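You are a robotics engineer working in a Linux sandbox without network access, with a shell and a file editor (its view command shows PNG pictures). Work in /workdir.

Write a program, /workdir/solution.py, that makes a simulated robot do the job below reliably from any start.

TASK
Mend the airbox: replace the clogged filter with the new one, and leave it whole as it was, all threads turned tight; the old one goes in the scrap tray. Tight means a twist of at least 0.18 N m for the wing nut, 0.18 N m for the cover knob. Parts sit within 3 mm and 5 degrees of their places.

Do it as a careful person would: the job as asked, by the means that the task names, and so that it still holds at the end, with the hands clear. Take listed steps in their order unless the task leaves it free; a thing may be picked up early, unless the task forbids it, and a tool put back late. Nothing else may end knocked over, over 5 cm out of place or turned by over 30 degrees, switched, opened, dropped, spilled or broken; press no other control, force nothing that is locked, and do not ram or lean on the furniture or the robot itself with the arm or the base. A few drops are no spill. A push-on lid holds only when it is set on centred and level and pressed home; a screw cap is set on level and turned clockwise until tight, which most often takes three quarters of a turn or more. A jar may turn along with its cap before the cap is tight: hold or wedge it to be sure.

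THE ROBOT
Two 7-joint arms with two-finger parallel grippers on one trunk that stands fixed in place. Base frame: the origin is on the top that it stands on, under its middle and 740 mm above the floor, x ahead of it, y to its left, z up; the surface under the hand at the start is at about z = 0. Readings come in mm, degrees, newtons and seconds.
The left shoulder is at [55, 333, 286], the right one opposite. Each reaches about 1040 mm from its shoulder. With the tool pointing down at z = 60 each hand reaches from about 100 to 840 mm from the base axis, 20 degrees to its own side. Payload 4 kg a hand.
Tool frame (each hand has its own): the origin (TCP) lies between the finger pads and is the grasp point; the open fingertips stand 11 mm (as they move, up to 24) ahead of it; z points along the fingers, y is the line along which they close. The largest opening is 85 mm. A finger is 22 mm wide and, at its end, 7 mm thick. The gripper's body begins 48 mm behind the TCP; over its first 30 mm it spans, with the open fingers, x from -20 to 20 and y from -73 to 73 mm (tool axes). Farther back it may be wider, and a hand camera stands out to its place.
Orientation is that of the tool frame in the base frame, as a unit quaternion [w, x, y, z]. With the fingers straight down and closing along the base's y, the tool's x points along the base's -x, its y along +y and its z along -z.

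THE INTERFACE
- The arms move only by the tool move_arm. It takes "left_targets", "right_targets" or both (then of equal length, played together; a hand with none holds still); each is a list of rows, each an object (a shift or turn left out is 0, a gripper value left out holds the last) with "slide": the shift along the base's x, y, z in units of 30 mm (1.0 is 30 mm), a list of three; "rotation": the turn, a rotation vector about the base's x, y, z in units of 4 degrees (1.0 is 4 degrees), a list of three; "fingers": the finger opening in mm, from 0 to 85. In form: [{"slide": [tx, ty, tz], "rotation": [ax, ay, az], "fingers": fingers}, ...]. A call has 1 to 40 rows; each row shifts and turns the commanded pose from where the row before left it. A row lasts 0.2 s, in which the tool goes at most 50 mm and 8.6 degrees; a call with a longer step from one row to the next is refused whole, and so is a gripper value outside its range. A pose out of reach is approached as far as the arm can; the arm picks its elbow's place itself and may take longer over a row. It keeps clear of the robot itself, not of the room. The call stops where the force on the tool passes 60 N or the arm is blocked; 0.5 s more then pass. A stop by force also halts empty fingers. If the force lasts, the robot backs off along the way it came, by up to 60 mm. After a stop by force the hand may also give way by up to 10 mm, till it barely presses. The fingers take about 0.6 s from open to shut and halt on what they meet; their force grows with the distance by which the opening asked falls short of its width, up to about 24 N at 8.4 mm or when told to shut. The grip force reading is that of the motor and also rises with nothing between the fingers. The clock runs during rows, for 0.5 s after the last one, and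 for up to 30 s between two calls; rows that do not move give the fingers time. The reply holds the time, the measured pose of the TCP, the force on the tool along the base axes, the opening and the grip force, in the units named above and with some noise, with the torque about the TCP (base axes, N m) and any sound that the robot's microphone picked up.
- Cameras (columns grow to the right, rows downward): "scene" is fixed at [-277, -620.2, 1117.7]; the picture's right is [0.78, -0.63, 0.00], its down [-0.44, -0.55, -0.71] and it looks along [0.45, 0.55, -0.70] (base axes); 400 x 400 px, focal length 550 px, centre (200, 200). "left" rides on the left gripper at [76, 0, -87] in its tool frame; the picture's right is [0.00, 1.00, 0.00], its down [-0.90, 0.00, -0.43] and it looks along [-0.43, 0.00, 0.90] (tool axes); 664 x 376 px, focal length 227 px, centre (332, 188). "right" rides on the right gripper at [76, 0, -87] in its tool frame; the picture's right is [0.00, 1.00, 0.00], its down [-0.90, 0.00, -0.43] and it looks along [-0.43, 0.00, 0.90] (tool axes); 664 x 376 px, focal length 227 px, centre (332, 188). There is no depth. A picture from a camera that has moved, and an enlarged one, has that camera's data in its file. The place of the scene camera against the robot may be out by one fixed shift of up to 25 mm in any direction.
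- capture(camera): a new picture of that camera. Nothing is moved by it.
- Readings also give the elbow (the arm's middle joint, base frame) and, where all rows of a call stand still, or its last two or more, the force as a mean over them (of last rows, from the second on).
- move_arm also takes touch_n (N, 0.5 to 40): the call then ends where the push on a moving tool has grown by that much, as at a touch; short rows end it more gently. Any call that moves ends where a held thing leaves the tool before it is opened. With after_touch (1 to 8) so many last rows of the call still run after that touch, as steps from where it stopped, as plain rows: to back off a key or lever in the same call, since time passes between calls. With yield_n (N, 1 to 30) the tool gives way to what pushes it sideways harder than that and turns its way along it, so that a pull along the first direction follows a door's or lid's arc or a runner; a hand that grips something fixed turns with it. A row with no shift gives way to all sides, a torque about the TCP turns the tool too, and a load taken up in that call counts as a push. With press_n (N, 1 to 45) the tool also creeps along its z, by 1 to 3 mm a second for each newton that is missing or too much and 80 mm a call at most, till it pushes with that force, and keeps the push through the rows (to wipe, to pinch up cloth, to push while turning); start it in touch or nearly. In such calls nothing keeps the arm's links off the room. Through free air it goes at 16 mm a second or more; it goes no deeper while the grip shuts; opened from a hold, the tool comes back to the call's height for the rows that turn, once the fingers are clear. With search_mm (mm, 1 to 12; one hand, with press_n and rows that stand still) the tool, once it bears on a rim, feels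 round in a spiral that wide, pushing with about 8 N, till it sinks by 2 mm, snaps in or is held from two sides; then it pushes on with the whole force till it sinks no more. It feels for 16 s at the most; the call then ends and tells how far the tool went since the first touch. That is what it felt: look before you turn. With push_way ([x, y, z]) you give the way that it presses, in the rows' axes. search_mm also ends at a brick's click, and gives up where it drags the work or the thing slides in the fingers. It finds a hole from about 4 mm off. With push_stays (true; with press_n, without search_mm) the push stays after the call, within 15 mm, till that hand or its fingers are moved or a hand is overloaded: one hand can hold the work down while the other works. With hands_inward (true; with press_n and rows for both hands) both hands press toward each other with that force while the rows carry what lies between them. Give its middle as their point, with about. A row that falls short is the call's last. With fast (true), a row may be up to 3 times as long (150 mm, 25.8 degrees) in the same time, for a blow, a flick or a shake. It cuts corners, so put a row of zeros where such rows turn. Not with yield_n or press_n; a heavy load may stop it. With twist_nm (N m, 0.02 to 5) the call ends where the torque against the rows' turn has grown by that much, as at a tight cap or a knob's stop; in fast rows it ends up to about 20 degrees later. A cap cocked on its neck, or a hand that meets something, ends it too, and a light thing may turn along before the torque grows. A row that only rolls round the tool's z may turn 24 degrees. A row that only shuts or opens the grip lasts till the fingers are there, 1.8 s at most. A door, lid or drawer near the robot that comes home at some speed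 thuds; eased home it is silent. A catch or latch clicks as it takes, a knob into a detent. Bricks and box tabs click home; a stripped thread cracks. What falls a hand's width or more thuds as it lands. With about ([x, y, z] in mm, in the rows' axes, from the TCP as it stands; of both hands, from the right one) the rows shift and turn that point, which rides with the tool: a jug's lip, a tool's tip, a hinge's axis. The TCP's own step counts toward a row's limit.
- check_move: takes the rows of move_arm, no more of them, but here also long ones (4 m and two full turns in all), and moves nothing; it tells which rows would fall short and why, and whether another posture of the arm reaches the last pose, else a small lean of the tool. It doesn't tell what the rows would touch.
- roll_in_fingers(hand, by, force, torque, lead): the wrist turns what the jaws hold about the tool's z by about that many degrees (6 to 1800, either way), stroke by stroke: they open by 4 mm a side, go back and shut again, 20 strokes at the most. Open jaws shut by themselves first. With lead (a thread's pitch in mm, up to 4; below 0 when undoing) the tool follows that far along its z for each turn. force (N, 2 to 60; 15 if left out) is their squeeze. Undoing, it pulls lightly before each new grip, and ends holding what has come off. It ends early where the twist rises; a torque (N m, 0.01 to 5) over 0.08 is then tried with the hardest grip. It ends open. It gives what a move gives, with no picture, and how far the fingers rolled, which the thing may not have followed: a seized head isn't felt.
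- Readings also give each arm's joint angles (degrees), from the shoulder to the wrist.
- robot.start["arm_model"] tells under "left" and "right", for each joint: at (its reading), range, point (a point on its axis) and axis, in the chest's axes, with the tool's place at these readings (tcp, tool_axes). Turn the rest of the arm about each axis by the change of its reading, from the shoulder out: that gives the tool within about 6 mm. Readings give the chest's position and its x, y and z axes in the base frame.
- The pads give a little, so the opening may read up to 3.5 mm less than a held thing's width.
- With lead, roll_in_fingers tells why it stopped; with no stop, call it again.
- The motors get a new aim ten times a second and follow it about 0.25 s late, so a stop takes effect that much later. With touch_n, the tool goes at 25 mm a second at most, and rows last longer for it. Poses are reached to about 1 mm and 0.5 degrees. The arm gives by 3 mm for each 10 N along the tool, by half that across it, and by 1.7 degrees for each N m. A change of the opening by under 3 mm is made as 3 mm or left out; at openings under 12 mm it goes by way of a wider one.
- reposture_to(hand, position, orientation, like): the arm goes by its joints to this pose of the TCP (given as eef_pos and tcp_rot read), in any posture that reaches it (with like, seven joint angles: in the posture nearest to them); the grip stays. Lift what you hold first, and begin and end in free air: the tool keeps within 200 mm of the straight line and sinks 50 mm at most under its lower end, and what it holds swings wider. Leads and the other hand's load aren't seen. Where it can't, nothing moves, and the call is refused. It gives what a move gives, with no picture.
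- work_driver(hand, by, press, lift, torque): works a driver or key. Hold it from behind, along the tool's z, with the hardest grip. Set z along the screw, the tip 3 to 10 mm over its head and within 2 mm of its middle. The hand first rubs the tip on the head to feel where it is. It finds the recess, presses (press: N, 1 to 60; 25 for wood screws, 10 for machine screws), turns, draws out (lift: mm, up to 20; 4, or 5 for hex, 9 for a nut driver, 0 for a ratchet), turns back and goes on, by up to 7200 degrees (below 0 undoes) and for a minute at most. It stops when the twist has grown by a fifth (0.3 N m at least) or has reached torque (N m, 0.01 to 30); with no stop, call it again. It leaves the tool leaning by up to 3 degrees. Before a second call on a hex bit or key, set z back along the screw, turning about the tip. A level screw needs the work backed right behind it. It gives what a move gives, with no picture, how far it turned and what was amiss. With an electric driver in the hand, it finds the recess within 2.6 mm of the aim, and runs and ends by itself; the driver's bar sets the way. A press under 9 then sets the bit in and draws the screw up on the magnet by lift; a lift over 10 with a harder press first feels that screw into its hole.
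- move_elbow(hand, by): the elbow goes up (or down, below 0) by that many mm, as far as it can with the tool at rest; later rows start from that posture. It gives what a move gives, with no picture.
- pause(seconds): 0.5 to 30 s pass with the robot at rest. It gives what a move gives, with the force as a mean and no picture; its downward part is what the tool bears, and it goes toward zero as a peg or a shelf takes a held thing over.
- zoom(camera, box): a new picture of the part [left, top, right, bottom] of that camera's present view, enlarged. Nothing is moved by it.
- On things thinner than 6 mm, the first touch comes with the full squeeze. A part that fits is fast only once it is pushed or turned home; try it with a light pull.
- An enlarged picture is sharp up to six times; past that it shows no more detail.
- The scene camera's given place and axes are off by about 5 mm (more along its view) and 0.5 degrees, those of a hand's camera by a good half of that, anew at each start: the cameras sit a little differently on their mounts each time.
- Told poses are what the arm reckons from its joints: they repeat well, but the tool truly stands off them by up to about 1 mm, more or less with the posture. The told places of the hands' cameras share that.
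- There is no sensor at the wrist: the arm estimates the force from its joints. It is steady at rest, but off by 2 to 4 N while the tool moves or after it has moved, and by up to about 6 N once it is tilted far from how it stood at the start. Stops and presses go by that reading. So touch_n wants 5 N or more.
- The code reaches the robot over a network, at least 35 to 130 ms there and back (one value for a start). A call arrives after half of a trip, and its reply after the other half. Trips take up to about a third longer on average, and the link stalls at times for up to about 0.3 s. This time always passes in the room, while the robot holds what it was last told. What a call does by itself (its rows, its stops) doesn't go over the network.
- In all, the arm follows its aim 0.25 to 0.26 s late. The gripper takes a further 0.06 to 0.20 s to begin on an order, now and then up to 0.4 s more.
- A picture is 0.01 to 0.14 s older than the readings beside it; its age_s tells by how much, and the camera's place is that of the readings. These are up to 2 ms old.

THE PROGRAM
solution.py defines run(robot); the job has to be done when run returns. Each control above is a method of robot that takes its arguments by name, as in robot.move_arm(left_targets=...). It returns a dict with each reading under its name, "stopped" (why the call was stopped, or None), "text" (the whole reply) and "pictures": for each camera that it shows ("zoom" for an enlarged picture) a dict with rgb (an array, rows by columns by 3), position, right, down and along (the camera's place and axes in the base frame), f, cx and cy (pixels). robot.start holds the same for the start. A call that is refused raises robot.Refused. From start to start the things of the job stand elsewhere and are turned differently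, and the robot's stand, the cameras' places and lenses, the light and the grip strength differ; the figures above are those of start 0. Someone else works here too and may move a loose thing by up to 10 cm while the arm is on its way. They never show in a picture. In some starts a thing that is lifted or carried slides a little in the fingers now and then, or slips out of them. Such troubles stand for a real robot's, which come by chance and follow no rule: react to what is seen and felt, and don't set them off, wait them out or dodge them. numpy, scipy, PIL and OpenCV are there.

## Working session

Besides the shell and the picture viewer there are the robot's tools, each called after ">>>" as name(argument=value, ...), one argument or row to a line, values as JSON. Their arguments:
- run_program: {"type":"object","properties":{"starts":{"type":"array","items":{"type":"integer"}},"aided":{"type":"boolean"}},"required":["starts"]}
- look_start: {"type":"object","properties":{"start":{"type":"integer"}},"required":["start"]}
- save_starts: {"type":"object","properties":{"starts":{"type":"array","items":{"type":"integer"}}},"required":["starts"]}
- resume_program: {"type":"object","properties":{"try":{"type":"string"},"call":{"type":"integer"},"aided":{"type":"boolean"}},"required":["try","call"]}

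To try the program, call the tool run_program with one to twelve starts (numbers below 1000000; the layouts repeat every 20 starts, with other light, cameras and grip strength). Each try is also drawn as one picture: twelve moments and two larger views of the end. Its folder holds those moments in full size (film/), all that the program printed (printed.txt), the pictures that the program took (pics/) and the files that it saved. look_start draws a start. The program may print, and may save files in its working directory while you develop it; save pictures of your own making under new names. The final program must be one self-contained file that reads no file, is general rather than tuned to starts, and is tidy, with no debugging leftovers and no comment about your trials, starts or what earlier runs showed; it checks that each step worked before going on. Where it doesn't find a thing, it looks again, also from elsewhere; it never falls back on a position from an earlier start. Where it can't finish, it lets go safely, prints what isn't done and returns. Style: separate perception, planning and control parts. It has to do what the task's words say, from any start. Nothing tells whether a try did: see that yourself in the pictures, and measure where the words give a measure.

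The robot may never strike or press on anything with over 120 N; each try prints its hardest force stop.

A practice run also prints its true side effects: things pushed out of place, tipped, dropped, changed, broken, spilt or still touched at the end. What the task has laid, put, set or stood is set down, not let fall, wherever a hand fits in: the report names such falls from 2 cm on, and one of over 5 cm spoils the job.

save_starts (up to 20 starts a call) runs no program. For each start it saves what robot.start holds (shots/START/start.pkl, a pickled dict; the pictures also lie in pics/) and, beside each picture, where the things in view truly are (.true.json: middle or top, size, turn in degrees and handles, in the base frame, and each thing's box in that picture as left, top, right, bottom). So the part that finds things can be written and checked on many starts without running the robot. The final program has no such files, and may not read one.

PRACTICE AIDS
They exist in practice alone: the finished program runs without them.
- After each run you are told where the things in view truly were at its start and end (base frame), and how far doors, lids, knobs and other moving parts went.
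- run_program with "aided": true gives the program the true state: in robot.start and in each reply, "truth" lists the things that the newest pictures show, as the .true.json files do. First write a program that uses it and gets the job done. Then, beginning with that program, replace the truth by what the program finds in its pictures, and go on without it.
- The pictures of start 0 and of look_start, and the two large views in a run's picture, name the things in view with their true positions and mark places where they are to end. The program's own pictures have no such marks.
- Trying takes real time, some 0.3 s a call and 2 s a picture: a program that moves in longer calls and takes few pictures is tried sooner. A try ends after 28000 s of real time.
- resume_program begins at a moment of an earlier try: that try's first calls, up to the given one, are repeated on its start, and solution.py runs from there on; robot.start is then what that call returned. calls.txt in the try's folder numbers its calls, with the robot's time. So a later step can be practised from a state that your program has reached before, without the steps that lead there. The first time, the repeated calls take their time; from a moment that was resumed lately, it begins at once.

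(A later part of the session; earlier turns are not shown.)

```bash
cd /workdir; cat src/g_plan.py src/g_planner.py
```

```text
# ======================================================================================
# Planning
# ======================================================================================

BLOCKED = 50            # a cost that tells of the gripper coming too near to something
HIGH = 420.0            # the TCP's height over everything on the table
LEAST_LEAN, MOST_LEAN = -48, 72       # of the tool at the table; more lean raises the camera
LEANS = (0, -15, 15, -25, 25, -35, 35)      # tried on a standing part
HOVER = 100.0           # how far over its place the hand first looks whether that is free
LOOK_RISE = 42.0        # how far over its grip the hand looks at a part
SLIDE = 45.0            # how far a hemmed-in part is pushed or drawn
INREACH = 55.0          # how far the fingers go in aslant, by feel, to draw a part out
REST = {"left": tool_pose((280, 560, HIGH), 180), "right": tool_pose((360, -330, HIGH), 180)}
STATIONS = (("left", tool_pose((360, 380, HIGH), 180, 10)), ("right", tool_pose((280, 0, HIGH), 0, 15)),
            ("right", tool_pose((380, 40, HIGH), 180, 10)), ("right", tool_pose((360, -260, HIGH), 180, 10)))


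class Reach:
    """What one arm reaches with its elbow up, while the other rests."""

    def __init__(self, side, model, chest):
        points = np.array(model["point"], float)
        self.taken = next(rest.p for other, rest in REST.items() if other != side)
        self.shoulder = points[1] + chest
        self.sense = np.sign(model["axis"][0][2])      # the two arms count their joints opposite ways
        self.upper = np.linalg.norm(points[3] - points[1])
        self.fore = np.linalg.norm(points[5] - points[3])
        self.hand = np.linalg.norm(model["tcp"] - points[5])

    def to_wrist(self, tool):
        return tool.p - self.hand * tool.axis - self.shoulder

    def easy_yaw(self, tool):
        """The tool's yaw at which the last joint is in the middle of its range."""
        return bearing(self.to_wrist(tool)) + 180

    def posture(self, tool):
        """The joint angles with the whole arm in one upright plane; None out of reach."""
        span = self.to_wrist(tool)
        length = np.linalg.norm(span)
        if not 275 < length < self.upper + self.fore - 35:
            return None
        rise = np.degrees(np.arcsin(span[2] / length))
        shoulder, wrist = (np.degrees(np.arccos((near ** 2 + length ** 2 - far ** 2) / (2 * near * length)))
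                           for near, far in ((self.upper, self.fore), (self.fore, self.upper)))
        forearm = heading(bearing(span)) * np.cos(np.radians(rise - wrist)) + UP * np.sin(np.radians(rise - wrist))
        bend = np.degrees(np.arccos(np.clip(forearm @ tool.axis, -1, 1)))
        twist = wrap(tool_yaw(tool) - self.easy_yaw(tool))
        return [self.sense * bearing(span), 90 - rise - shoulder, 0, shoulder + wrist, 0, bend, self.sense * twist]

    def elbow(self, tool):
        """The elbow's place in that posture."""
        swing, tip = np.array((self.posture(tool) or [0, 90])[:2]) * [self.sense, 1]
        return self.shoulder + self.upper * (heading(swing) * np.sin(np.radians(tip)) + UP * np.cos(np.radians(tip)))

    def forearm(self, tool):
        """Points along the forearm's middle."""
        return np.linspace(self.elbow(tool), self.shoulder + self.to_wrist(tool), 8)

    def strain(self, tool, twist=True):
        """Near 0 for an easy pose, more towards the joints' limits, infinite past them."""
        joints = self.posture(tool)
        nearest = min(apart(self.taken, tool.p - back * tool.axis) for back in (0, self.hand / 2, self.hand))
        if joints is None or joints[5] > 112 or nearest < 200:
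            return np.inf
        stretch = np.linalg.norm(self.to_wrist(tool)) - 480
        return (stretch / 190) ** 6 + (joints[5] / 105) ** 8 + twist * (joints[6] / 130) ** 6

    def effort(self, tool):
        """The strain of coming down to this pose from above."""
        return max(self.strain(tool), self.strain(tool.moved(UP * HOVER)))


@functools.lru_cache(maxsize=64)
def gripper_points(opening):
    """Points on the underside of the gripper, in the tool frame."""
    tip, jaw = fingertip(opening), opening / 2
    slabs = [((-11, 11), (jaw, jaw + 9), tip), ((-11, 11), (jaw + 9, jaw + 22), tip - 16),
             ((-14, 14), (jaw + 22, min(73, jaw + 40)), -20), ((-20, 20), (0, 73), -48),
             ((-45, 45), (0, 50), -78), ((50, 100), (0, 35), -68), ((-80, 80), (0, 50), -160),
             ((-50, 50), (0, 50), -225), ((-50, 50), (0, 50), -290)]
    points = np.vstack([np.mgrid[x0:x1:(2 + (x1 - x0) // 14) * 1j, y0:y1:(2 + (y1 - y0) // 14) * 1j,
                                 z:z:1j].reshape(3, -1).T for (x0, x1), (y0, y1), z in slabs])
    return np.vstack([points, points * [1, -1, 1]])


def grip_on(part, pose, yaw, lean=0.0):
    """The tool's pose for holding a part that stands, if need be a little askew."""
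    axis = tool_pose(pose.p, yaw, lean).axis
    corner = part.bite * np.cos(np.radians(lean)) + 9 * abs(np.sin(np.radians(lean)))
    pinch = part.pinch + max(0.0, corner - max(part.bite, part.pinch - 2))
    askew = Pose(pose.p, pose.R @ turn(-UP * pose.spin))
    return askew @ tool_pose(UP * pinch - (fingertip(part.width) - part.bite) * axis, yaw, lean)


def standing_grips(part, pose, lean):
    """Cost, tool pose and opening of the ways to hold a standing part with the jaws flat on it."""
    return [((lean / 25) ** 2, grip_on(part, pose, pose.spin + yaw, lean), part.opening)
            for yaw in range(0, 360, part.shape.period or 15)]


def uphill(tool):
    """The direction across the pads of a leaning tool that rises."""
    return tool.R[:, 0] * np.sign(tool.R[2, 0])


def pinch_at(point, height, width, yaw, lean, aside=0.0):
    """The tool's pose for pinching a point this high over the floor, that far aside of the pads' middle.

    None if the fingers cannot get down to it.
    """
    slant, tool = np.radians(abs(lean)), tool_pose(point, yaw, lean)
    bite = min(9.0, (height - 0.2 - (11 - aside) * np.sin(slant)) / np.cos(slant))
    tool = tool.moved(aside * uphill(tool) - (fingertip(width) - bite) * tool.axis)
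    return tool if bite > 0.8 and tool(gripper_points(width))[:, 2].min() > point[2] - height else None


def lying_grips(part):
    """Groups of like ways to hold a lying part (cost, tool pose, opening); leaning the tool over then raises it."""
    (along, width), pose, groups = part.purchase, part.pose, []
    waist = pose(UP * along) - UP * part.winged * abs(pose.R[2, 0]) * width / 2
    flats = bearing(pose.R[:, int(part.winged)]) + np.arange(0, 360, part.shape.period or 30)
    ways = [bearing(pose.axis)] if pose.tilt < 168 else flats
    for lean, sign, aside in itertools.product((0, 12, 24, 35, 43, 52, 60), (1, -1), (0, 7)):
        tools = [pinch_at(waist, waist[2] - part.foot, width, way + 180 * (sign < 0), sign * lean, aside)
                 for way in ways]
        if all(tools):
            hold = tools[0].inverse() @ pose
            cost = setback(part, hold, stance(part.shape, hold, width)) + (lean / 45) ** 2 + aside / 3
            groups.append([(cost, tool, part.gape(tool)) for tool in tools])
    if 80 < pose.tilt < 125 and part.shape.height < 70:
        tools = [pinch_at(part.middle, part.middle[2] - part.foot, part.shape.height, ways[0] + side, lean)
                 for side in (-90, 90) for lean in (0, 20, -20)]
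        groups.append([(35 + (180 - tool.tilt) / 10, tool, part.gape(tool)) for tool in tools if tool])
    return groups


def all_grips(part):
    """Every way to take a loose part; a wing nut may also be carried by the tips of its wings."""
    if part.lies:
        return sum(lying_grips(part), [])
    return [(cost + turned / 15, tool, part.gape(tool)) for turned in (0, 90)[:1 + part.winged] for lean in LEANS
            for cost, tool, _ in standing_grips(part, part.pose.moved(0, part.pose.axis * turned), lean)]


def vantages(part):
    """Cost, tool pose and opening of the ways to look at a part aslant."""
    aims = [tool_pose(part.middle, yaw, lean) for yaw in range(0, 360, 30) for lean in (-25, 25, 40)]
    return [(gap / 20, aim.moved(-(part.shape.bound + gap) * aim.axis), part.opening)
            for aim in aims for gap in (45, 85, 125)]


def regrips(part, pose):
    """The ways to take a part up again that is let go of at this pose."""
    left = replace(part, pose=pose)
    return all_grips(left) if pose.tilt > part.recovers else standing_grips(part, left.righted, 0)


def stance(shape, hold, width, most=MOST_LEAN):
    """The tool's pose that sets a held part down at the origin, as nearly upright as the gripper allows."""
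    x, y, z = DOWN @ hold.axis
    needed = -np.degrees(np.arctan2(x, z)) * (abs(y) < 0.5)
    first, points = np.clip(needed, LEAST_LEAN, most), gripper_points(width)
    for lean in np.linspace(first, 0, 1 + int(abs(first) // 2.5)):
        R = tool_pose(UP, 0, lean).R @ hold.R
        R = turn(UP * yaw_of(R)) if lean == needed and abs(y) < 0.5 else R
        tool = shape.resting(R, np.zeros(3)) @ hold.inverse()
        heights = tool(points)[:, 2]
        gap = max(0.0, -heights.min())
        if gap < 9 and heights[points[:, 2] < -40].min() + gap > 4:
            break
    return tool.moved(UP * gap)


def setback(part, hold, tool):
    """The cost of letting go of a part with the tool at this pose: high if it will not come to stand."""
    tilt = (tool @ hold).tilt
    cost = 5 * tilt / part.recovers if tilt <= part.recovers else 16 + tilt / 15 + 12 * (tilt > part.overturns)
    return cost + ((180 - tool.tilt) / 45) ** 2


def settings(part, hold, width, yaw):
    """Cost, tool pose and opening of the ways to set a held part down at the origin, coming with this yaw."""
    stances = [stance(part.shape, hold, width, most) for most in (MOST_LEAN, 55, 35)]
    stances = [tool for k, tool in enumerate(stances) if k == 0 or tool.angle_to(stances[k - 1]) > 1]
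    return [(setback(part, hold, tool) + abs(turned) / 60, upright(np.zeros(3), yaw + turned) @ tool,
             min(85, width + 25)) for tool, turned in itertools.product(stances, range(-180, 180, 30))]


def glide(start, goal, yaw_change, step):
    """Poses on the line from start to goal, at most a row apart; the yaw goes the way given."""
    leans = [turn(-UP * tool_yaw(pose)) @ pose.R for pose in (start, goal)]
    tipping, way = turn_vector(leans[1] @ leans[0].T), goal.p - start.p
    count = int(np.ceil(max(np.linalg.norm(way) / step, (abs(yaw_change) + np.linalg.norm(tipping)) / 8, 1)))
    return [Pose(start.p + share * way,
                 turn(UP * (tool_yaw(start) + share * yaw_change)) @ turn(share * tipping) @ leans[0])
            for share in np.arange(1, count + 1) / count]


def detour(start, goal, yaw_change, step, aside):
    """Like glide, but the tool first steps aside and comes out of a steep lean, and goes back last."""
    far = abs(yaw_change) > 25 or apart(start.p, goal.p) > 80
    first, last = ((tool_pose(pose.p, tool_yaw(pose)) if far and pose.tilt < 150 else pose).moved(aside)
                   for pose in (start, goal))
    out, back = (glide(a, b, 0, step) if apart(a.p, b.p) + a.angle_to(b) > 0.01 else []
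                 for a, b in ((start, first), (last, goal)))
    return out + glide(first, last, yaw_change, step) + back


def at_least(pose, z):
    return Pose(level(pose.p, max(pose.p[2], z)), pose.R)


class Terrain:
    """What is in the way when one part is handled: the table's map and all other parts."""

    MARGINS = ((5, 60.0), (15, 4.0), (30, 1.0))     # mm, and the cost of coming nearer than that

    def __init__(self, table, heights):
        self.table, self.heights = table, heights
        self.room = ndimage.distance_transform_edt(heights == 0) * table.CELL
        self.grown = [cv2.dilate(heights, disc(margin / table.CELL)) for margin, _ in self.MARGINS]
        self.wide = cv2.dilate(heights, disc(55 / table.CELL))

    def crowding(self, tool, opening):
        points = tool(gripper_points(opening))
        cells = self.table.cells(points)
        return sum(cost * ((grown[cells] > 0) & (points[:, 2] < grown[cells] + margin / 2)).any()
                   for grown, (margin, cost) in zip(self.grown, self.MARGINS))

    def arm_crowding(self, reach, tool):
        points = reach.forearm(tool)
        return 60.0 * (points[:, 2] < self.wide[self.table.cells(points)] + 60).any()

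    def route(self, reach, start, goal, yaw_change, points):
        """The best way for these points of the tool over and round everything: its cost, height and step aside."""
        options, lowest = [], min(start.p[2], goal.p[2])
        for aside in [np.zeros(3)] + [length * heading(a) for length in (50, 110) for a in range(0, 360, 45)]:
            if options and cheapest(options)[0] < lowest + np.linalg.norm(aside):
                break
            path = [start] + detour(start, goal, yaw_change, 12, aside)
            places = np.array([pose(points) for pose in path])
            depths = np.array([pose.p[2] for pose in path])[:, None] - places[..., 2]
            for grown, risk in ((self.grown[1], 0), (self.grown[0], 80), (self.heights, 160)):
                z = max(lowest, min((grown[self.table.cells(places)] + 10 + depths).max(), HIGH))
                flown = [at_least(start, z)] + detour(at_least(start, z), at_least(goal, z), yaw_change, 45, aside)[::2]
                strain = min(100, max(reach.strain(pose, twist=False) for pose in flown))
                options.append((z + risk + np.linalg.norm(aside) + 10 * strain, z, aside))
        return cheapest(options)

    def best_grip(self, reach, grips, yaw=None, shunned=()):
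        """Cost and tool pose of the best of these grips, near this yaw and unlike the shunned ones."""
        options = [(np.inf, None)]
        for cost, tool, opening in grips:
            cost += reach.effort(tool) + (0 if yaw is None else abs(wrap(tool_yaw(tool) - yaw)) / 200)
            cost += 25 * sum(apart(tool.p, other.p) < 15 and tool.angle_to(other) < 25 for other in shunned)
            if cost < np.inf:
                options.append((cost + self.crowding(tool, opening) + self.arm_crowding(reach, tool), tool))
        return cheapest(options)

    def parkings(self, reach, ways, spots):
        """Cost and tool pose of the best of these ways at each of the handier spots, best first."""
        options, least = [], cheapest(ways)[0]
        for rank, spot in enumerate(spots):
            grips = [(cost + rank / 20, tool.moved(spot), opening) for cost, tool, opening in ways]
            options.append(self.best_grip(reach, grips))
            if rank > 30 and cheapest(options)[0] < least + rank / 20 + 2:
                break
        return sorted((option for option in options if option[1]), key=lambda option: option[0])

    def runways(self, part):
        """Cost and direction of the ways along which a part can slide into the open."""
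        room = ndimage.distance_transform_edt(self.heights < part.foot + 3) * self.table.CELL
        for way in map(heading, range(0, 360, 15)):
            ahead = room[self.table.cells(part.middle + way * np.linspace(0, SLIDE, 6)[:, None])]
            if ahead.min() > min(ahead[0], part.shape.radius) - 4:
                yield max(0, 70 - ahead[-1]) / 3, way

    def shoves(self, part):
        """Cost, tool pose and opening of the ways to set the shut fingers behind a part, to push it."""
        outline, options = part.pose(part.shape.points) - part.middle, []
        for (cost, way), side, rise in itertools.product(self.runways(part), (-90, 90), (3, 8)):
            behind = part.middle + way * ((outline @ way).min() - 14)
            tool = tool_pose(level(behind, part.foot + rise + fingertip(0)), bearing(way) + side)
            cost += max(self.crowding(tool.moved(way * SLIDE * share), 0) for share in (0.5, 1))
            options.append((cost + rise / 3, tool, 0))
        return options

    def drags(self, part):
        """Cost, tool pose and opening of the ways to point the shut fingers aslant at a part's top, to draw it."""
        options = []
        for (cost, way), lean in itertools.product(self.runways(part), (-45, -30, 30, 45)):
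            tool = tool_pose(level(part.middle, part.top + 6), bearing(way * lean), lean)
            tool = tool.moved(11 * uphill(tool) - fingertip(0) * tool.axis)
            cost += self.crowding(tool.moved(way * SLIDE), 0)
            options.append((cost, tool.moved(-INREACH * tool.axis), 0))
        return options

    def free_spots(self, part, near, stud):
        """Bare places to stand the part on, the handiest first."""
        places, room = self.table.places[::4, ::4].reshape(-1, 2), self.room[::4, ::4].ravel()
        to_stud = np.linalg.norm(places - stud[:2], axis=1)
        spare = room - part.shape.radius
        cost = (to_stud + np.linalg.norm(places - near[:2], axis=1)) / 2 + 4 * np.maximum(50 - spare, 0)
        usable = np.flatnonzero((spare > 22) & (to_stud > 85 + part.shape.radius) & (places[:, 0] > 170))
        return [level(places[k], 0) for k in usable[np.argsort(cost[usable])]]


class Planner:
    """Chooses hands, grips, places and routes for the scene as it is known; moves nothing."""

    def __init__(self, scene, hands, worker):
        self.scene, self.hands, self.worker = scene, hands, worker
        self.chosen, self.shunned = None, []        # the grip chosen last, and those that came to nothing

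    def terrain(self, *without):
        return Terrain(self.scene.table, self.scene.heights(*without))

    def work_yaw(self):
        """The yaw from which the worker can turn half a turn clockwise on the stud."""
        return self.worker.reach.easy_yaw(tool_pose(self.scene.stud, 0)) + 90

    @staticmethod
    def route(terrain, hand, goal, opening=None):
        points = np.vstack([gripper_points(max(hand.width, opening or 0)), hand.load_points[::3]])
        return terrain.route(hand.reach, hand.aim, goal, hand.yaw_change(goal), points)

    def outlook(self, part):
        """Hand and tool pose for a close look at a part: over its grip if there is room, else from aside."""
        terrain, (_, grip, hand) = self.terrain(part), self.grip(part)
        for rise in range(0, 70, 10):
            tool = grip.moved(UP * rise - LOOK_RISE * grip.axis)
            if terrain.crowding(tool, part.opening) < BLOCKED:
                return hand, tool
        cost, aslant, other = self.handiest(terrain, vantages(part))
        return (other, aslant) if cost < BLOCKED else (hand, tool)

    def lookouts(self, place):
        """Hands and poses to search from: first above the place, then over the whole table."""
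        terrain, near = self.terrain(), []
        for hand, turned in itertools.product(self.hands.values(), (70, -110, -20)):
            tool = tool_pose(level(place, 260), hand.reach.easy_yaw(tool_pose(place, 0)) + turned, 10)
            if hand.reach.strain(tool) < 5 and terrain.crowding(tool, 85) < BLOCKED:
                near.append((hand, tool))
        stations = sorted(STATIONS, key=lambda station: apart(station[1].p, place))
        return near[:3] + [(self.hands[side], tool) for side, tool in stations]

    def handiest(self, terrain, grips):
        """Cost, tool pose and hand of the best of these grips for either hand."""
        options = []
        for hand in self.hands.values():
            cost, tool = terrain.best_grip(hand.reach, grips, shunned=self.shunned)
            options.append((cost + 3 * (hand is not self.worker), tool, hand))
        return cheapest(options)

    def righting_grip(self, terrain, part):
        """Cost, tool pose and hand for a lying part, with an eye to where it could then be stood up."""
        groups, weighed = lying_grips(part), []
        options = [(*terrain.best_grip(hand.reach, grips, shunned=self.shunned), hand)
                   for hand in self.hands.values() for grips in groups]
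        options.sort(key=lambda option: option[0])
        for cost, tool, hand in options[:10]:
            if cost >= BLOCKED or weighed and cheapest(weighed)[0] < cost + 8:
                break
            ways = settings(part, tool.inverse() @ part.pose, part.girth(tool), tool_yaw(tool))
            parkings = terrain.parkings(hand.reach, ways, self.parking_spots(terrain, part, tool.p)[::2])
            weighed += [(cost + setting, (cost, tool, hand)) for setting, _ in parkings[:1]]
        return cheapest(weighed)[1] if weighed else options[0]

    def final_grip(self, part):
        """Cost and tool pose of the worker's grip on a standing part for taking it to the stud or the tray."""
        if part.lies:
            return np.inf, None
        terrain, options, leans = self.terrain(part), [], {0: 0.0}
        if part is self.scene.old:
            leans = {lean: self.tray_setting(part, grip_on(part, Pose(), 0, lean))[0] for lean in LEANS}
        for lean, at_tray in leans.items():
            grips = standing_grips(part, part.pose, lean)
            cost, tool = terrain.best_grip(self.worker.reach, grips, self.work_yaw(), self.shunned)
            options.append((cost + at_tray - min(*leans.values(), 4 * BLOCKED), tool))
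        return cheapest(options)

    def grip(self, part):
        """Cost, tool pose and hand for a loose part: the final grip if it can be had, else any."""
        (cost, tool), hand, terrain = self.final_grip(part), self.worker, self.terrain(part)
        if part.lies:
            cost, tool, hand = self.righting_grip(terrain, part)
        elif cost >= BLOCKED:
            cost, tool, hand = self.handiest(terrain, all_grips(part))
        if tool is None:
            raise Mishap("it is out of reach")
        self.chosen = tool
        return cost, tool, hand

    def hindrance(self, part):
        """The loose part that keeps the fingers from this one, if there is any."""
        scene = self.scene
        loose = [other for other in scene.known() if other.foot < 2 and other not in (part, scene.tray)]
        if not loose or self.handiest(self.terrain(part, *loose), all_grips(part))[0] >= BLOCKED:
            return None
        return min(loose, key=lambda other: apart(other.middle, part.middle) - other.shape.bound)

    def slide(self, part, means):
        """Cost, tool pose and hand for sliding a hemmed-in part into the open by shoves or by drags."""
        terrain = self.terrain(part)
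        cost, tool, hand = self.handiest(terrain, means(terrain, part))
        if cost < BLOCKED:
            self.chosen = tool
        return cost, tool, hand

    def parking_spots(self, terrain, part, near):
        """Free spots from which the worker can take the part again from above."""
        reach, yaw = self.worker.reach, self.work_yaw()
        return [spot for spot in terrain.free_spots(part, near, self.scene.stud)[:500]
                if reach.effort(grip_on(part, upright(spot), yaw)) < 1.5]

    def parking(self, hand, clear_of=None):
        """The tool's pose for setting the held part down, if need be well away from some place."""
        part, terrain, shortlist = hand.load, self.terrain(hand.load), []
        spots = [spot for spot in self.parking_spots(terrain, part, hand.aim.p)
                 if clear_of is None or apart(spot, clear_of) > 170]
        ways = settings(part, hand.hold, hand.span, tool_yaw(hand.aim))
        stands = (cheapest(ways)[1] @ hand.hold).tilt <= part.recovers
        for group in [ways] if stands else [[way] for way in ways[:12]]:
            for cost, tool in terrain.parkings(hand.reach, group, spots)[:20 if stands else 4]:
                regrip, _ = terrain.best_grip(self.worker.reach, regrips(part, tool @ hand.hold))
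                shortlist.append((cost + regrip, tool))
        if not shortlist:
            raise Mishap("there is no free spot for it")
        shortlist.sort(key=lambda option: option[0])
        return cheapest((30 * cost + self.route(terrain, hand, tool)[0], tool) for cost, tool in shortlist[:6])[1]

    def tray_setting(self, part, standing):
        """Cost and pose of the tool for setting a part in the tray, given its pose for doing so at the origin."""
        floor = self.scene.tray.pose.p + UP * TRAY_FLOOR
        tools = [(0, upright(floor, yaw) @ standing, 85) for yaw in range(0, 360, 15)]
        return self.terrain(part).best_grip(self.worker.reach, tools)
```

```bash
cd /workdir; cat src/h_hand.py src/h_mover.py src/c_parts.py; cat src/zz_edges.txt
```

```text
# ======================================================================================
# Control
# ======================================================================================

class Hand:
    """One arm with its gripper and camera."""

    TOUCH = 6.0     # N

    def __init__(self, robot, side, readings):
        self.robot, self.side, self.readings = robot, side, readings
        self.reach = Reach(side, readings["arm_model"][side], np.array(readings["chest position"]))
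        self.aim = self.pose            # the commanded pose
        self.mount = Pose()             # how its camera sits off the place that is told
        self.lens = None                # its camera's pose on the tool, focal length, centre and size
        self.grey = None                # the table's colour as its camera sees it
        self.load = None                # the part it holds,
        self.hold, self.span = None, 0  # that part's pose in the tool frame, and the jaws' width on it

    def reading(self, name):
        return np.array(self.readings[f"{self.side}_{name}"], float)

    @property
    def pose(self):
        return Pose(self.reading("eef_pos"), Rotation.from_quat(np.roll(self.reading("tcp_rot"), -1)).as_matrix())

    @property
    def width(self):
        return float(self.reading("width"))

    @property
    def twist(self):
        return self.reading("moment")[2]

    @property
    def load_points(self):
        """The held part's points in the tool frame."""
        return self.hold(self.load.shape.points) if self.load else np.zeros((0, 3))

    def send(self, rows, **options):
        """Play the rows; tells why they were stopped, if they were."""
        reply = self.robot.move_arm(**{f"{self.side}_targets": rows}, **options)
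        self.readings.update(reply)
        return reply["stopped"]

    def follow(self, path, fingers=None, linger=0, **options):
        """Go through these poses; tells whether a touch or twist that was asked for ended it."""
        for first in range(0, len(path), 36):
            poses = [self.aim] + path[first:first + 36]
            rows = [{"slide": ((b.p - a.p) / 30).tolist(), "rotation": (turn_vector(b.R @ a.R.T) / 4).tolist()}
                    for a, b in zip(poses, poses[1:])]
            if fingers is not None:
                rows[0]["fingers"] = float(fingers)
            stopped = self.send(rows + [{}] * linger, **options)
            felt = bool(stopped) and "asked" in stopped
            self.aim = self.on_line(poses) if felt else self.pose if stopped else poses[-1]
            if self.load and self.width < self.span - 6:
                self.load.pose, self.load.lost, self.load.fell = self.pose @ self.hold, True, True
                self.load = None
                raise Mishap("it slipped out of the fingers")
            if felt:
                return True
            if stopped:
                raise Mishap(stopped.split(";")[0])
        return False

    def on_line(self, poses):
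        """The commanded pose after a touch: on the line of these poses, as far as the tool got."""
        way, here = unit(poses[-1].p - poses[0].p), self.pose
        turned = wrap(tool_yaw(here) - tool_yaw(poses[0])) * (not np.allclose(poses[0].R, poses[1].R, atol=0.01))
        return poses[0].moved(way * ((here.p - poses[0].p) @ way), UP * turned)

    def yaw_change(self, goal):
        """The roll to the goal, going the way that keeps the last joint within its range."""
        joint = self.reading("joint angles")[6] * self.reach.sense
        easy = [self.reach.easy_yaw(pose) for pose in (self.aim, goal)]
        now = joint + wrap(tool_yaw(self.aim) - easy[0] - joint)
        change = wrap(tool_yaw(goal) - tool_yaw(self.aim))
        then = now + change - wrap(easy[1] - easy[0])
        return change - 360 * np.sign(then) * (abs(then) > 190)

    def is_at(self, goal):
        return np.linalg.norm(self.pose.p - goal.p) < 2.5 and self.pose.angle_to(goal) < 1.5

    def move(self, goal, step=45, **options):
        """Go to a pose through free air, and make sure of being there."""
        for _ in range(3):
            if self.follow(glide(self.aim, goal, self.yaw_change(goal), step), **options):
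                return True
            if self.is_at(goal):
                self.aim = self.aim.moved(0.25 * (self.pose.p - goal.p))
                return False
            self.aim = self.pose
            if np.linalg.norm(self.reading("contact_force")) > 1.5 * self.TOUCH:
                break
        raise Mishap(f"the {self.side} arm did not get where it was sent")

    def cross(self, goal, step, aside, fingers):
        """Go a long way through free air, in legs, lifting the elbow wherever it has swung out."""
        path = detour(self.aim, goal, self.yaw_change(goal), step, aside)
        for leg in np.array_split(path, np.ceil(len(path) / 12)):
            self.raise_elbow()
            self.follow(list(leg), fingers)
        self.raise_elbow()
        if not self.is_at(goal):
            self.move(goal, step)

    def raise_elbow(self):
        sunk = (self.reach.elbow(self.aim) - self.reading("elbow"))[2]
        if sunk > 40:
            self.readings.update(self.robot.move_elbow(hand=self.side, by=float(sunk)))

    def swing(self, goal):
        """Go to a pose by the joints, which also sets the elbow upright; for free air only."""
        self.readings.update(self.robot.reposture_to(
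            hand=self.side, position=goal.p.tolist(), like=[float(a) for a in self.reach.posture(goal)],
            orientation=np.roll(Rotation.from_matrix(goal.R).as_quat(), 1).tolist()))
        self.aim = self.pose

    @property
    def is_contorted(self):
        """Whether the shoulder has turned far aside, or the wrist is bent the wrong way."""
        joints = self.reading("joint angles")
        return abs(joints[0] - self.reach.sense * bearing(self.reach.to_wrist(self.pose))) > 70 or joints[5] < 0

    def shift(self, by, step=3, **options):
        """Go straight on by this vector, whatever the tool bears."""
        return self.follow(glide(self.aim, self.aim.moved(by), 0, step), **options)

    def rise(self, by, step=3, **options):
        return self.shift(UP * by, step, **options)

    def feel_down(self, z):
        """Lower the TCP to this height; tells whether it came to bear on something on the way."""
        while self.aim.p[2] > z + 0.1:
            if self.rise(z - self.aim.p[2], step=4, touch_n=self.TOUCH) or self.pose.p[2] > z + 1.2:
                before = self.pose.p[2]
                self.rise(-2.5)
                if before - self.pose.p[2] < 1.2:
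                    self.rise(self.pose.p[2] - self.aim.p[2] - 0.5)
                    return True
        return False

    def helix(self, axis, angle, pitch, step):
        """Poses that turn the tool about an upright axis as a thread of this pitch does."""
        count = int(np.ceil(abs(angle) / step))
        arm = self.aim.p - level(axis, self.aim.p[2])
        return [self.aim.moved(turn(UP * a) @ arm - arm + UP * pitch * a / 360, UP * a)
                for a in angle * np.arange(1, count + 1) / count]

    def roll(self, angle, pitch=0.0, **options):
        """Turn an upright tool about its own axis; anticlockwise from above is positive."""
        return self.follow(self.helix(self.aim.p, angle, pitch, 12), **options)

    def fingers(self, opening):
        self.send([{"fingers": float(opening)}, {}, {}])

    def close(self, part):
        self.fingers(0)
        if not -3 - 2 * part.lies < self.width - part.girth(self.pose) < 5:
            part.misses.append(part.middle)
            part.lost = part.is_doubtful(part.pose)
            raise Mishap("the fingers did not close on it squarely")
        part.misses.clear()
        self.load, self.hold, self.span = part, self.pose.inverse() @ part.pose, self.width

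    def release(self):
        part, self.load = self.load, None
        part.pose, part.fell = self.pose @ self.hold, False
        self.fingers(min(85, max(part.opening, self.span + 16)))

    def withdraw(self):
        """Open the fingers and go up; what is still held is first lowered till it bears on something."""
        if self.load:
            self.feel_down(0)
            self.release()
        self.fingers(min(85, max(self.width + 8, 46)))
        self.rise(max(0, 200 - self.aim.p[2]), step=15)

    def look(self, point=None, half=None):
        """A picture: the whole view, or `half` mm to each side of a point, enlarged."""
        picture = self.robot.capture(camera=self.side)["pictures"][self.side] if point is None else \
            self.robot.zoom(camera=self.side, box=self.box_around(point, half))["pictures"]["zoom"]
        view = View(picture, self.pose, self.width, self.mount, self.grey)
        if point is None:
            self.lens = (self.pose.inverse() @ view.told, view.f, view.centre, view.rgb.shape[1::-1])
        if self.grey is None:
            columns, rows = view.table_pixels().T
            view.grey = self.grey = np.median(view.rgb[rows, columns], axis=0)
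        return view

    def box_around(self, point, half):
        seat, f, centre, size = self.lens
        x, y, depth = (self.pose @ seat @ self.mount).inverse()(point)
        radius = min(max(f * half * np.linalg.norm([x, y, depth]) / depth ** 2, 25), size[1] / 2)
        middle = np.clip(centre + f * np.array([x, y]) / depth, radius, np.array(size) - radius)
        return [int(edge) for edge in (*(middle - radius), *(middle + radius))]


class Mover:
    """Brings a hand from one place to another, clear of the table's things and of the other hand."""

    def __init__(self, planner):
        self.planner = planner

    @staticmethod
    def fly(hand, goal):
        """Go to a pose high over the table."""
        hand.rise(max(0, HIGH - 50 - hand.aim.p[2]), step=45, fingers=85)
        try:
            hand.swing(goal)
        except hand.robot.Refused:
            hand.move(goal)

    def rest(self, hand):
        if np.linalg.norm(hand.aim.p - REST[hand.side].p) > 10:
            self.fly(hand, REST[hand.side])

    def travel(self, hand, goal, opening=None):
        """Up, across and down to the goal, no higher than the things on the way call for."""
        for other in self.planner.hands.values():
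            if other is not hand:
                self.rest(other)
        if hand.is_contorted and not hand.load:
            self.fly(hand, tool_pose((330, hand.reach.shoulder[1] / 4, HIGH - 50), tool_yaw(goal)))
        terrain, step = self.planner.terrain(hand.load), 22 if hand.load else 45
        _, z, aside = self.planner.route(terrain, hand, goal, opening)
        if z > hand.aim.p[2]:
            hand.rise(z - hand.aim.p[2], step)
        hand.cross(at_least(goal, z), step, aside, opening)
        if z > goal.p[2] + 1 and terrain.crowding(goal, hand.width) < BLOCKED:
            hand.move(goal, step)
        elif z > goal.p[2] + 1 and hand.feel_down(goal.p[2]):
            raise Mishap("the hand met something on its way down")

    def grasp(self, hand, part, tool):
        """Come down on the part from above and shut the fingers on it."""
        if apart(hand.aim.p, tool.p) > 45 or hand.aim.angle_to(tool) > 20:
            self.travel(hand, tool.moved(UP * LOOK_RISE), part.gape(tool))
        hand.move(Pose(level(tool.p, max(hand.aim.p[2], tool.p[2] + 5)), tool.R), fingers=part.gape(tool))
        if hand.feel_down(tool.p[2]) and hand.pose.p[2] > tool.p[2] + 2 * part.lies:
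            raise Mishap("the fingers met something on their way down")
        hand.close(part)


def star(points, outer, inner):
    return [(outer, inner)[k % 2] * heading(180 * k / points)[:2] for k in range(2 * points)]


def fingertip(opening):
    """How far the fingertips stand ahead of the TCP at this opening."""
    return float(np.interp(opening, [20, 36, 50, 58, 70, 85], [24.5, 23.3, 21.2, 19.6, 16.4, 11]))


WING = [(6, 2), (10, 2), (18.3, 10.3), (18.6, 17), (15, 19), (10, 18), (6, 10)]
KNOB_SHAPE = Shape([(3, 0), (8.8, 0), (8.8, 12), (0, 12), (0, 10), (3, 10)],
                   [Prism(star(10, 18.55, 15.85), 11, 22.9)], period=36)
COVER_SHAPE = Shape([(37.8, 0), (41, 0), (41, 56), (27, 66), (27, 86), (25, 88), (3.7, 88),
                     (3.7, 86), (24, 86), (24, 64.5), (37.8, 53.8)])
NUT_SHAPE = Shape([(4.3, 0), (8, 0), (7.05, 9), (4.3, 9)],
                  [Prism([(side * x, z) for x, z in WING], -1.6, 1.6, (0, 2, 1)) for side in (1, -1)],
                  period=180)
RETAINER_SHAPE = Shape([(5.2, 0), (26.05, 0), (26.05, 2), (12, 2), (12, 11), (5.2, 11)])
FILTER_SHAPE = Shape([(13.25, 0), (29, 0), (29, 3.5), (28, 3.5), (28, 46.5), (29, 46.5), (29, 49.7),
                      (13.25, 50)])
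STUD_SHAPE = Shape([(0, -98), (3, -98), (3, -42), (4.1, -42), (4.1, -28.6), (2.6, -28.6), (2.6, -14.5),
                    (3, -14.5), (3, -0.6), (2.45, 0), (0, 0)])
TRAY_SHAPE = Shape([(0, 0), (1, 0), (0, 1)],
                   [Prism([(72, -51), (72, 51), (66, 57), (-66, 57), (-72, 51), (-72, -51), (-66, -57),
                           (66, -57)], 28, 30)], period=180)
STUD_TOP = 134.0
TRAY_FLOOR = 4.0
# The airbox from its stud towards the carburettor: from, to, half width and height of plate, pipe and carburettor.
AIRBOX = ((-70, 180, 55, 5), (0, 115, 17, 58), (110, 178, 44, 72))
DISH_RADIUS, DISH_TOP = 48.0, 41.0


@dataclass(eq=False)
class Colour:
    """A colour, measured against the table's grey."""
    redness: tuple          # range of log(red / green)
    yellowness: tuple       # range of log(green / blue)
    light: float = 0.0      # least brightness
    share: float = 0.15     # how much of a part of this colour has to show it


RED = Colour((0.35, 9), (-0.2, 0.16), share=0.45)
ORANGE = Colour((0.25, 9), (0.17, 9))
BRASS = Colour((-0.1, 0.24), (0.17, 9), share=0.25)
BROWN = Colour((0.07, 0.26), (0.04, 0.22))
GREY = Colour((-0.15, 0.15), (-0.15, 0.15))
STEEL = Colour((-0.15, 0.09), (-0.15, 0.15), share=0.55)
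TABLE = Colour((-0.3, 0.3), (-0.3, 0.3), light=0.42)
PALE = Colour((-0.15, 0.15), (-0.15, 0.15), light=1.1)


@dataclass(eq=False)
class Part:
    name: str
    shape: Shape
    colour: Colour
    seat: float = 0.0       # height of its foot in the airbox
    pinch: float = 0.0      # height over its foot at which the pads take it
    bite: float = 0.0       # how far the fingertips reach past that
    width: float = 0.0      # what the jaws then read
    opening: float = 0.0    # opening to come down on it with
    pitch: float = 0.0      # of its thread, if it has one
    thread: float = 0.0     # height of its foot where the thread begins to take
    deck: float = 0.0       # height of its flat top in the airbox
    rests: tuple = ()       # tilt and roll of the other ways in which it can lie
    waist: tuple = ()       # when it lies: where along its axis the pads take it, and its width there
    brim: tuple = ()        # the same when it stands on its head, if its waist is then out of reach
    recovers: float = 32.0  # the greatest tilt from which it still comes to stand
    overturns: float = 125.0    # the least tilt from which it comes to lie on its head
    pose: Pose = None       # where it was last seen
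    lost: bool = False      # whether it has left that place
    fell: bool = False      # whether it came to its place by a fall
    misses: list = field(default_factory=list)      # where the fingers shut on it in vain

    @property
    def middle(self):
        return self.pose(self.shape.middle)

    @property
    def foot(self):
        return self.shape.lowest(self.pose)

    @property
    def top(self):
        return self.pose(self.shape.points)[:, 2].max()

    @property
    def lies(self):
        return self.pose.tilt > 35

    @property
    def winged(self):
        return self.shape is NUT_SHAPE

    @property
    def purchase(self):
        """Where along its axis the pads take it as it lies now, and its width there."""
        return self.brim if self.brim and self.pose.tilt > 168 else self.waist

    @property
    def righted(self):
        """Its pose if it stood upright where it is."""
        return self.shape.resting(turn(UP * self.pose.spin), level(self.middle, self.foot))

    def is_doubtful(self, pose):
        """Whether the fingers have twice shut in vain where this pose puts it."""
        return sum(np.linalg.norm(pose(self.shape.middle) - place) < 12 for place in self.misses) > 1

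    def girth(self, tool):
        """The jaws' width on it, as it is now, with the tool at this pose."""
        across, _, along = np.abs(tool.R[:, 1] @ self.pose.R)
        if self.lies:
            return self.shape.height if along > 0.5 else self.purchase[1]
        return self.waist[1] if self.winged and across > 0.9 else self.width

    def gape(self, tool):
        """The opening to come down on it with."""
        return self.opening if self.girth(tool) == self.width else min(85, 1.3 * self.girth(tool) + 6)


def make_parts():
    """Knob, cover, wing nut, retainer, old filter, new filter, tray."""
    as_filter = dict(seat=36, pinch=40, bite=9, width=57.8, opening=82, deck=86, rests=((90, 0),), waist=(36, 57))
    return (Part("cover knob", KNOB_SHAPE, GREY, seat=124, pinch=16, bite=9.5, width=35.3, opening=54, pitch=1.0,
                 thread=129.6, rests=((51, 18), (90, 18), (180, 0)), waist=(17, 36), recovers=20, overturns=102),
            Part("cover", COVER_SHAPE, RED, seat=36, pinch=79, bite=8, width=53.8, opening=76, deck=124,
                 rests=((90, 0), (115, 0), (180, 0)), waist=(79, 54), brim=(10, 82)),
            Part("wing nut", NUT_SHAPE, BRASS, seat=97, pinch=5, bite=3, width=14.6, opening=46, pitch=1.25,
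                 thread=104.8, rests=((96, 73), (96, 107), (118, 90), (180, 0)), waist=(14, 36)),
            Part("retainer", RETAINER_SHAPE, STEEL, seat=86, pinch=7, bite=2.5, width=24, opening=42, deck=88,
                 rests=((180, 0), (147, 0)), waist=(1, 52), recovers=76, overturns=90),
            Part("clogged filter", FILTER_SHAPE, BROWN, **as_filter),
            Part("new filter", FILTER_SHAPE, ORANGE, **as_filter),
            Part("scrap tray", TRAY_SHAPE, TABLE))

# ---- practice only: leave parts right beside obstacles, to exercise the recovery
import random
def run(robot):
    job=Job(_Rob(robot)); h=job.worker; sc=job.scene
    for s in job.steps()[:8]:
        assert job.persist(*s)
    rng=random.Random(int(h.mount.p[0]*1e6))
    def fetch(part):
        job.finding.locate(part); job.handling.take(part)
    for n,part in enumerate([sc.retainer,sc.nut,sc.knob,sc.retainer,sc.nut,sc.new,sc.retainer]):
        if not job.persist('fetch %s'%part.name,fetch,part): print('FAILED before',n); break
        ter=job.planner.terrain(part); T=sc.table
        big=(T.heights>60)&(np.linalg.norm(T.places-sc.stud[:2],axis=2)>110)
        d=ndimage.distance_transform_edt(~big)*5
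        ok=(d>5)&(d<part.shape.radius+22)&(ter.heights==0)&T.around(sc.stud,330)&(T.places[...,0]>90)
        spots=T.places[ok]
        for _ in range(3000):
            spot=spots[rng.randrange(len(spots))]; lean=rng.choice([-45,-30,30,45,60])
            tool=tool_pose(level(spot,rng.uniform(35,80)),rng.uniform(-180,180),lean); tool=tool.moved(-fingertip(part.width)*tool.axis)
            if h.reach.effort(tool)<2.5 and ter.crowding(tool,part.width+16)<BLOCKED and ter.arm_crowding(h.reach,tool)==0 and (ter.heights[T.cells((tool@h.hold)(part.shape.points))]==0).all() and part.shape.lowest(tool@h.hold)>12: break
        else: print('no spot'); job.handling.park(h); continue
        try:
            job.mover.travel(h,tool); part.pose=h.pose@h.hold; part.lost=True; h.load=None; h.fingers(part.width+16); h.shift(-50*tool.axis,step=10)
        except Mishap as m: print('setup',m)
        job.let_go(rest=False); t0=h.readings['time_s']; _L('DROP',part.name,tool.p,lean)
        def recover(part):
            job.finding.locate(part); _L('FOUND',part.name,part.middle,'tilt %.0f'%part.pose.tilt); _S['tl'].append((*part.middle[:2].astype(int).tolist(),round(part.pose.tilt))); job.handling.take(part); job.handling.park(h)
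            if not job.sight.resting(h,part): raise Mishap('not standing')
        _S['tl']=[]; job.TRIES=5; ok=job.persist('  '+part.name,recover,part)
        print(n,part.name,'OK' if ok else 'FAILED',_S['tl'][:2],'%.0fs'%(h.readings['time_s']-t0),''.join(_S.pop('acts',[])))
        if not ok: break
    job.let_go(); np.save('heights.npy',sc.table.heights)
def _note(name):
    f=getattr(Handling,name)
    def _w(self,*a):
        r=f(self,*a)
        if r is not False: _S.setdefault('acts',[]).append(name[:2]+' ')
        return r
    setattr(Handling,name,_w)
for _k in('drag','shove','carry_aside'): _note(_k)
```

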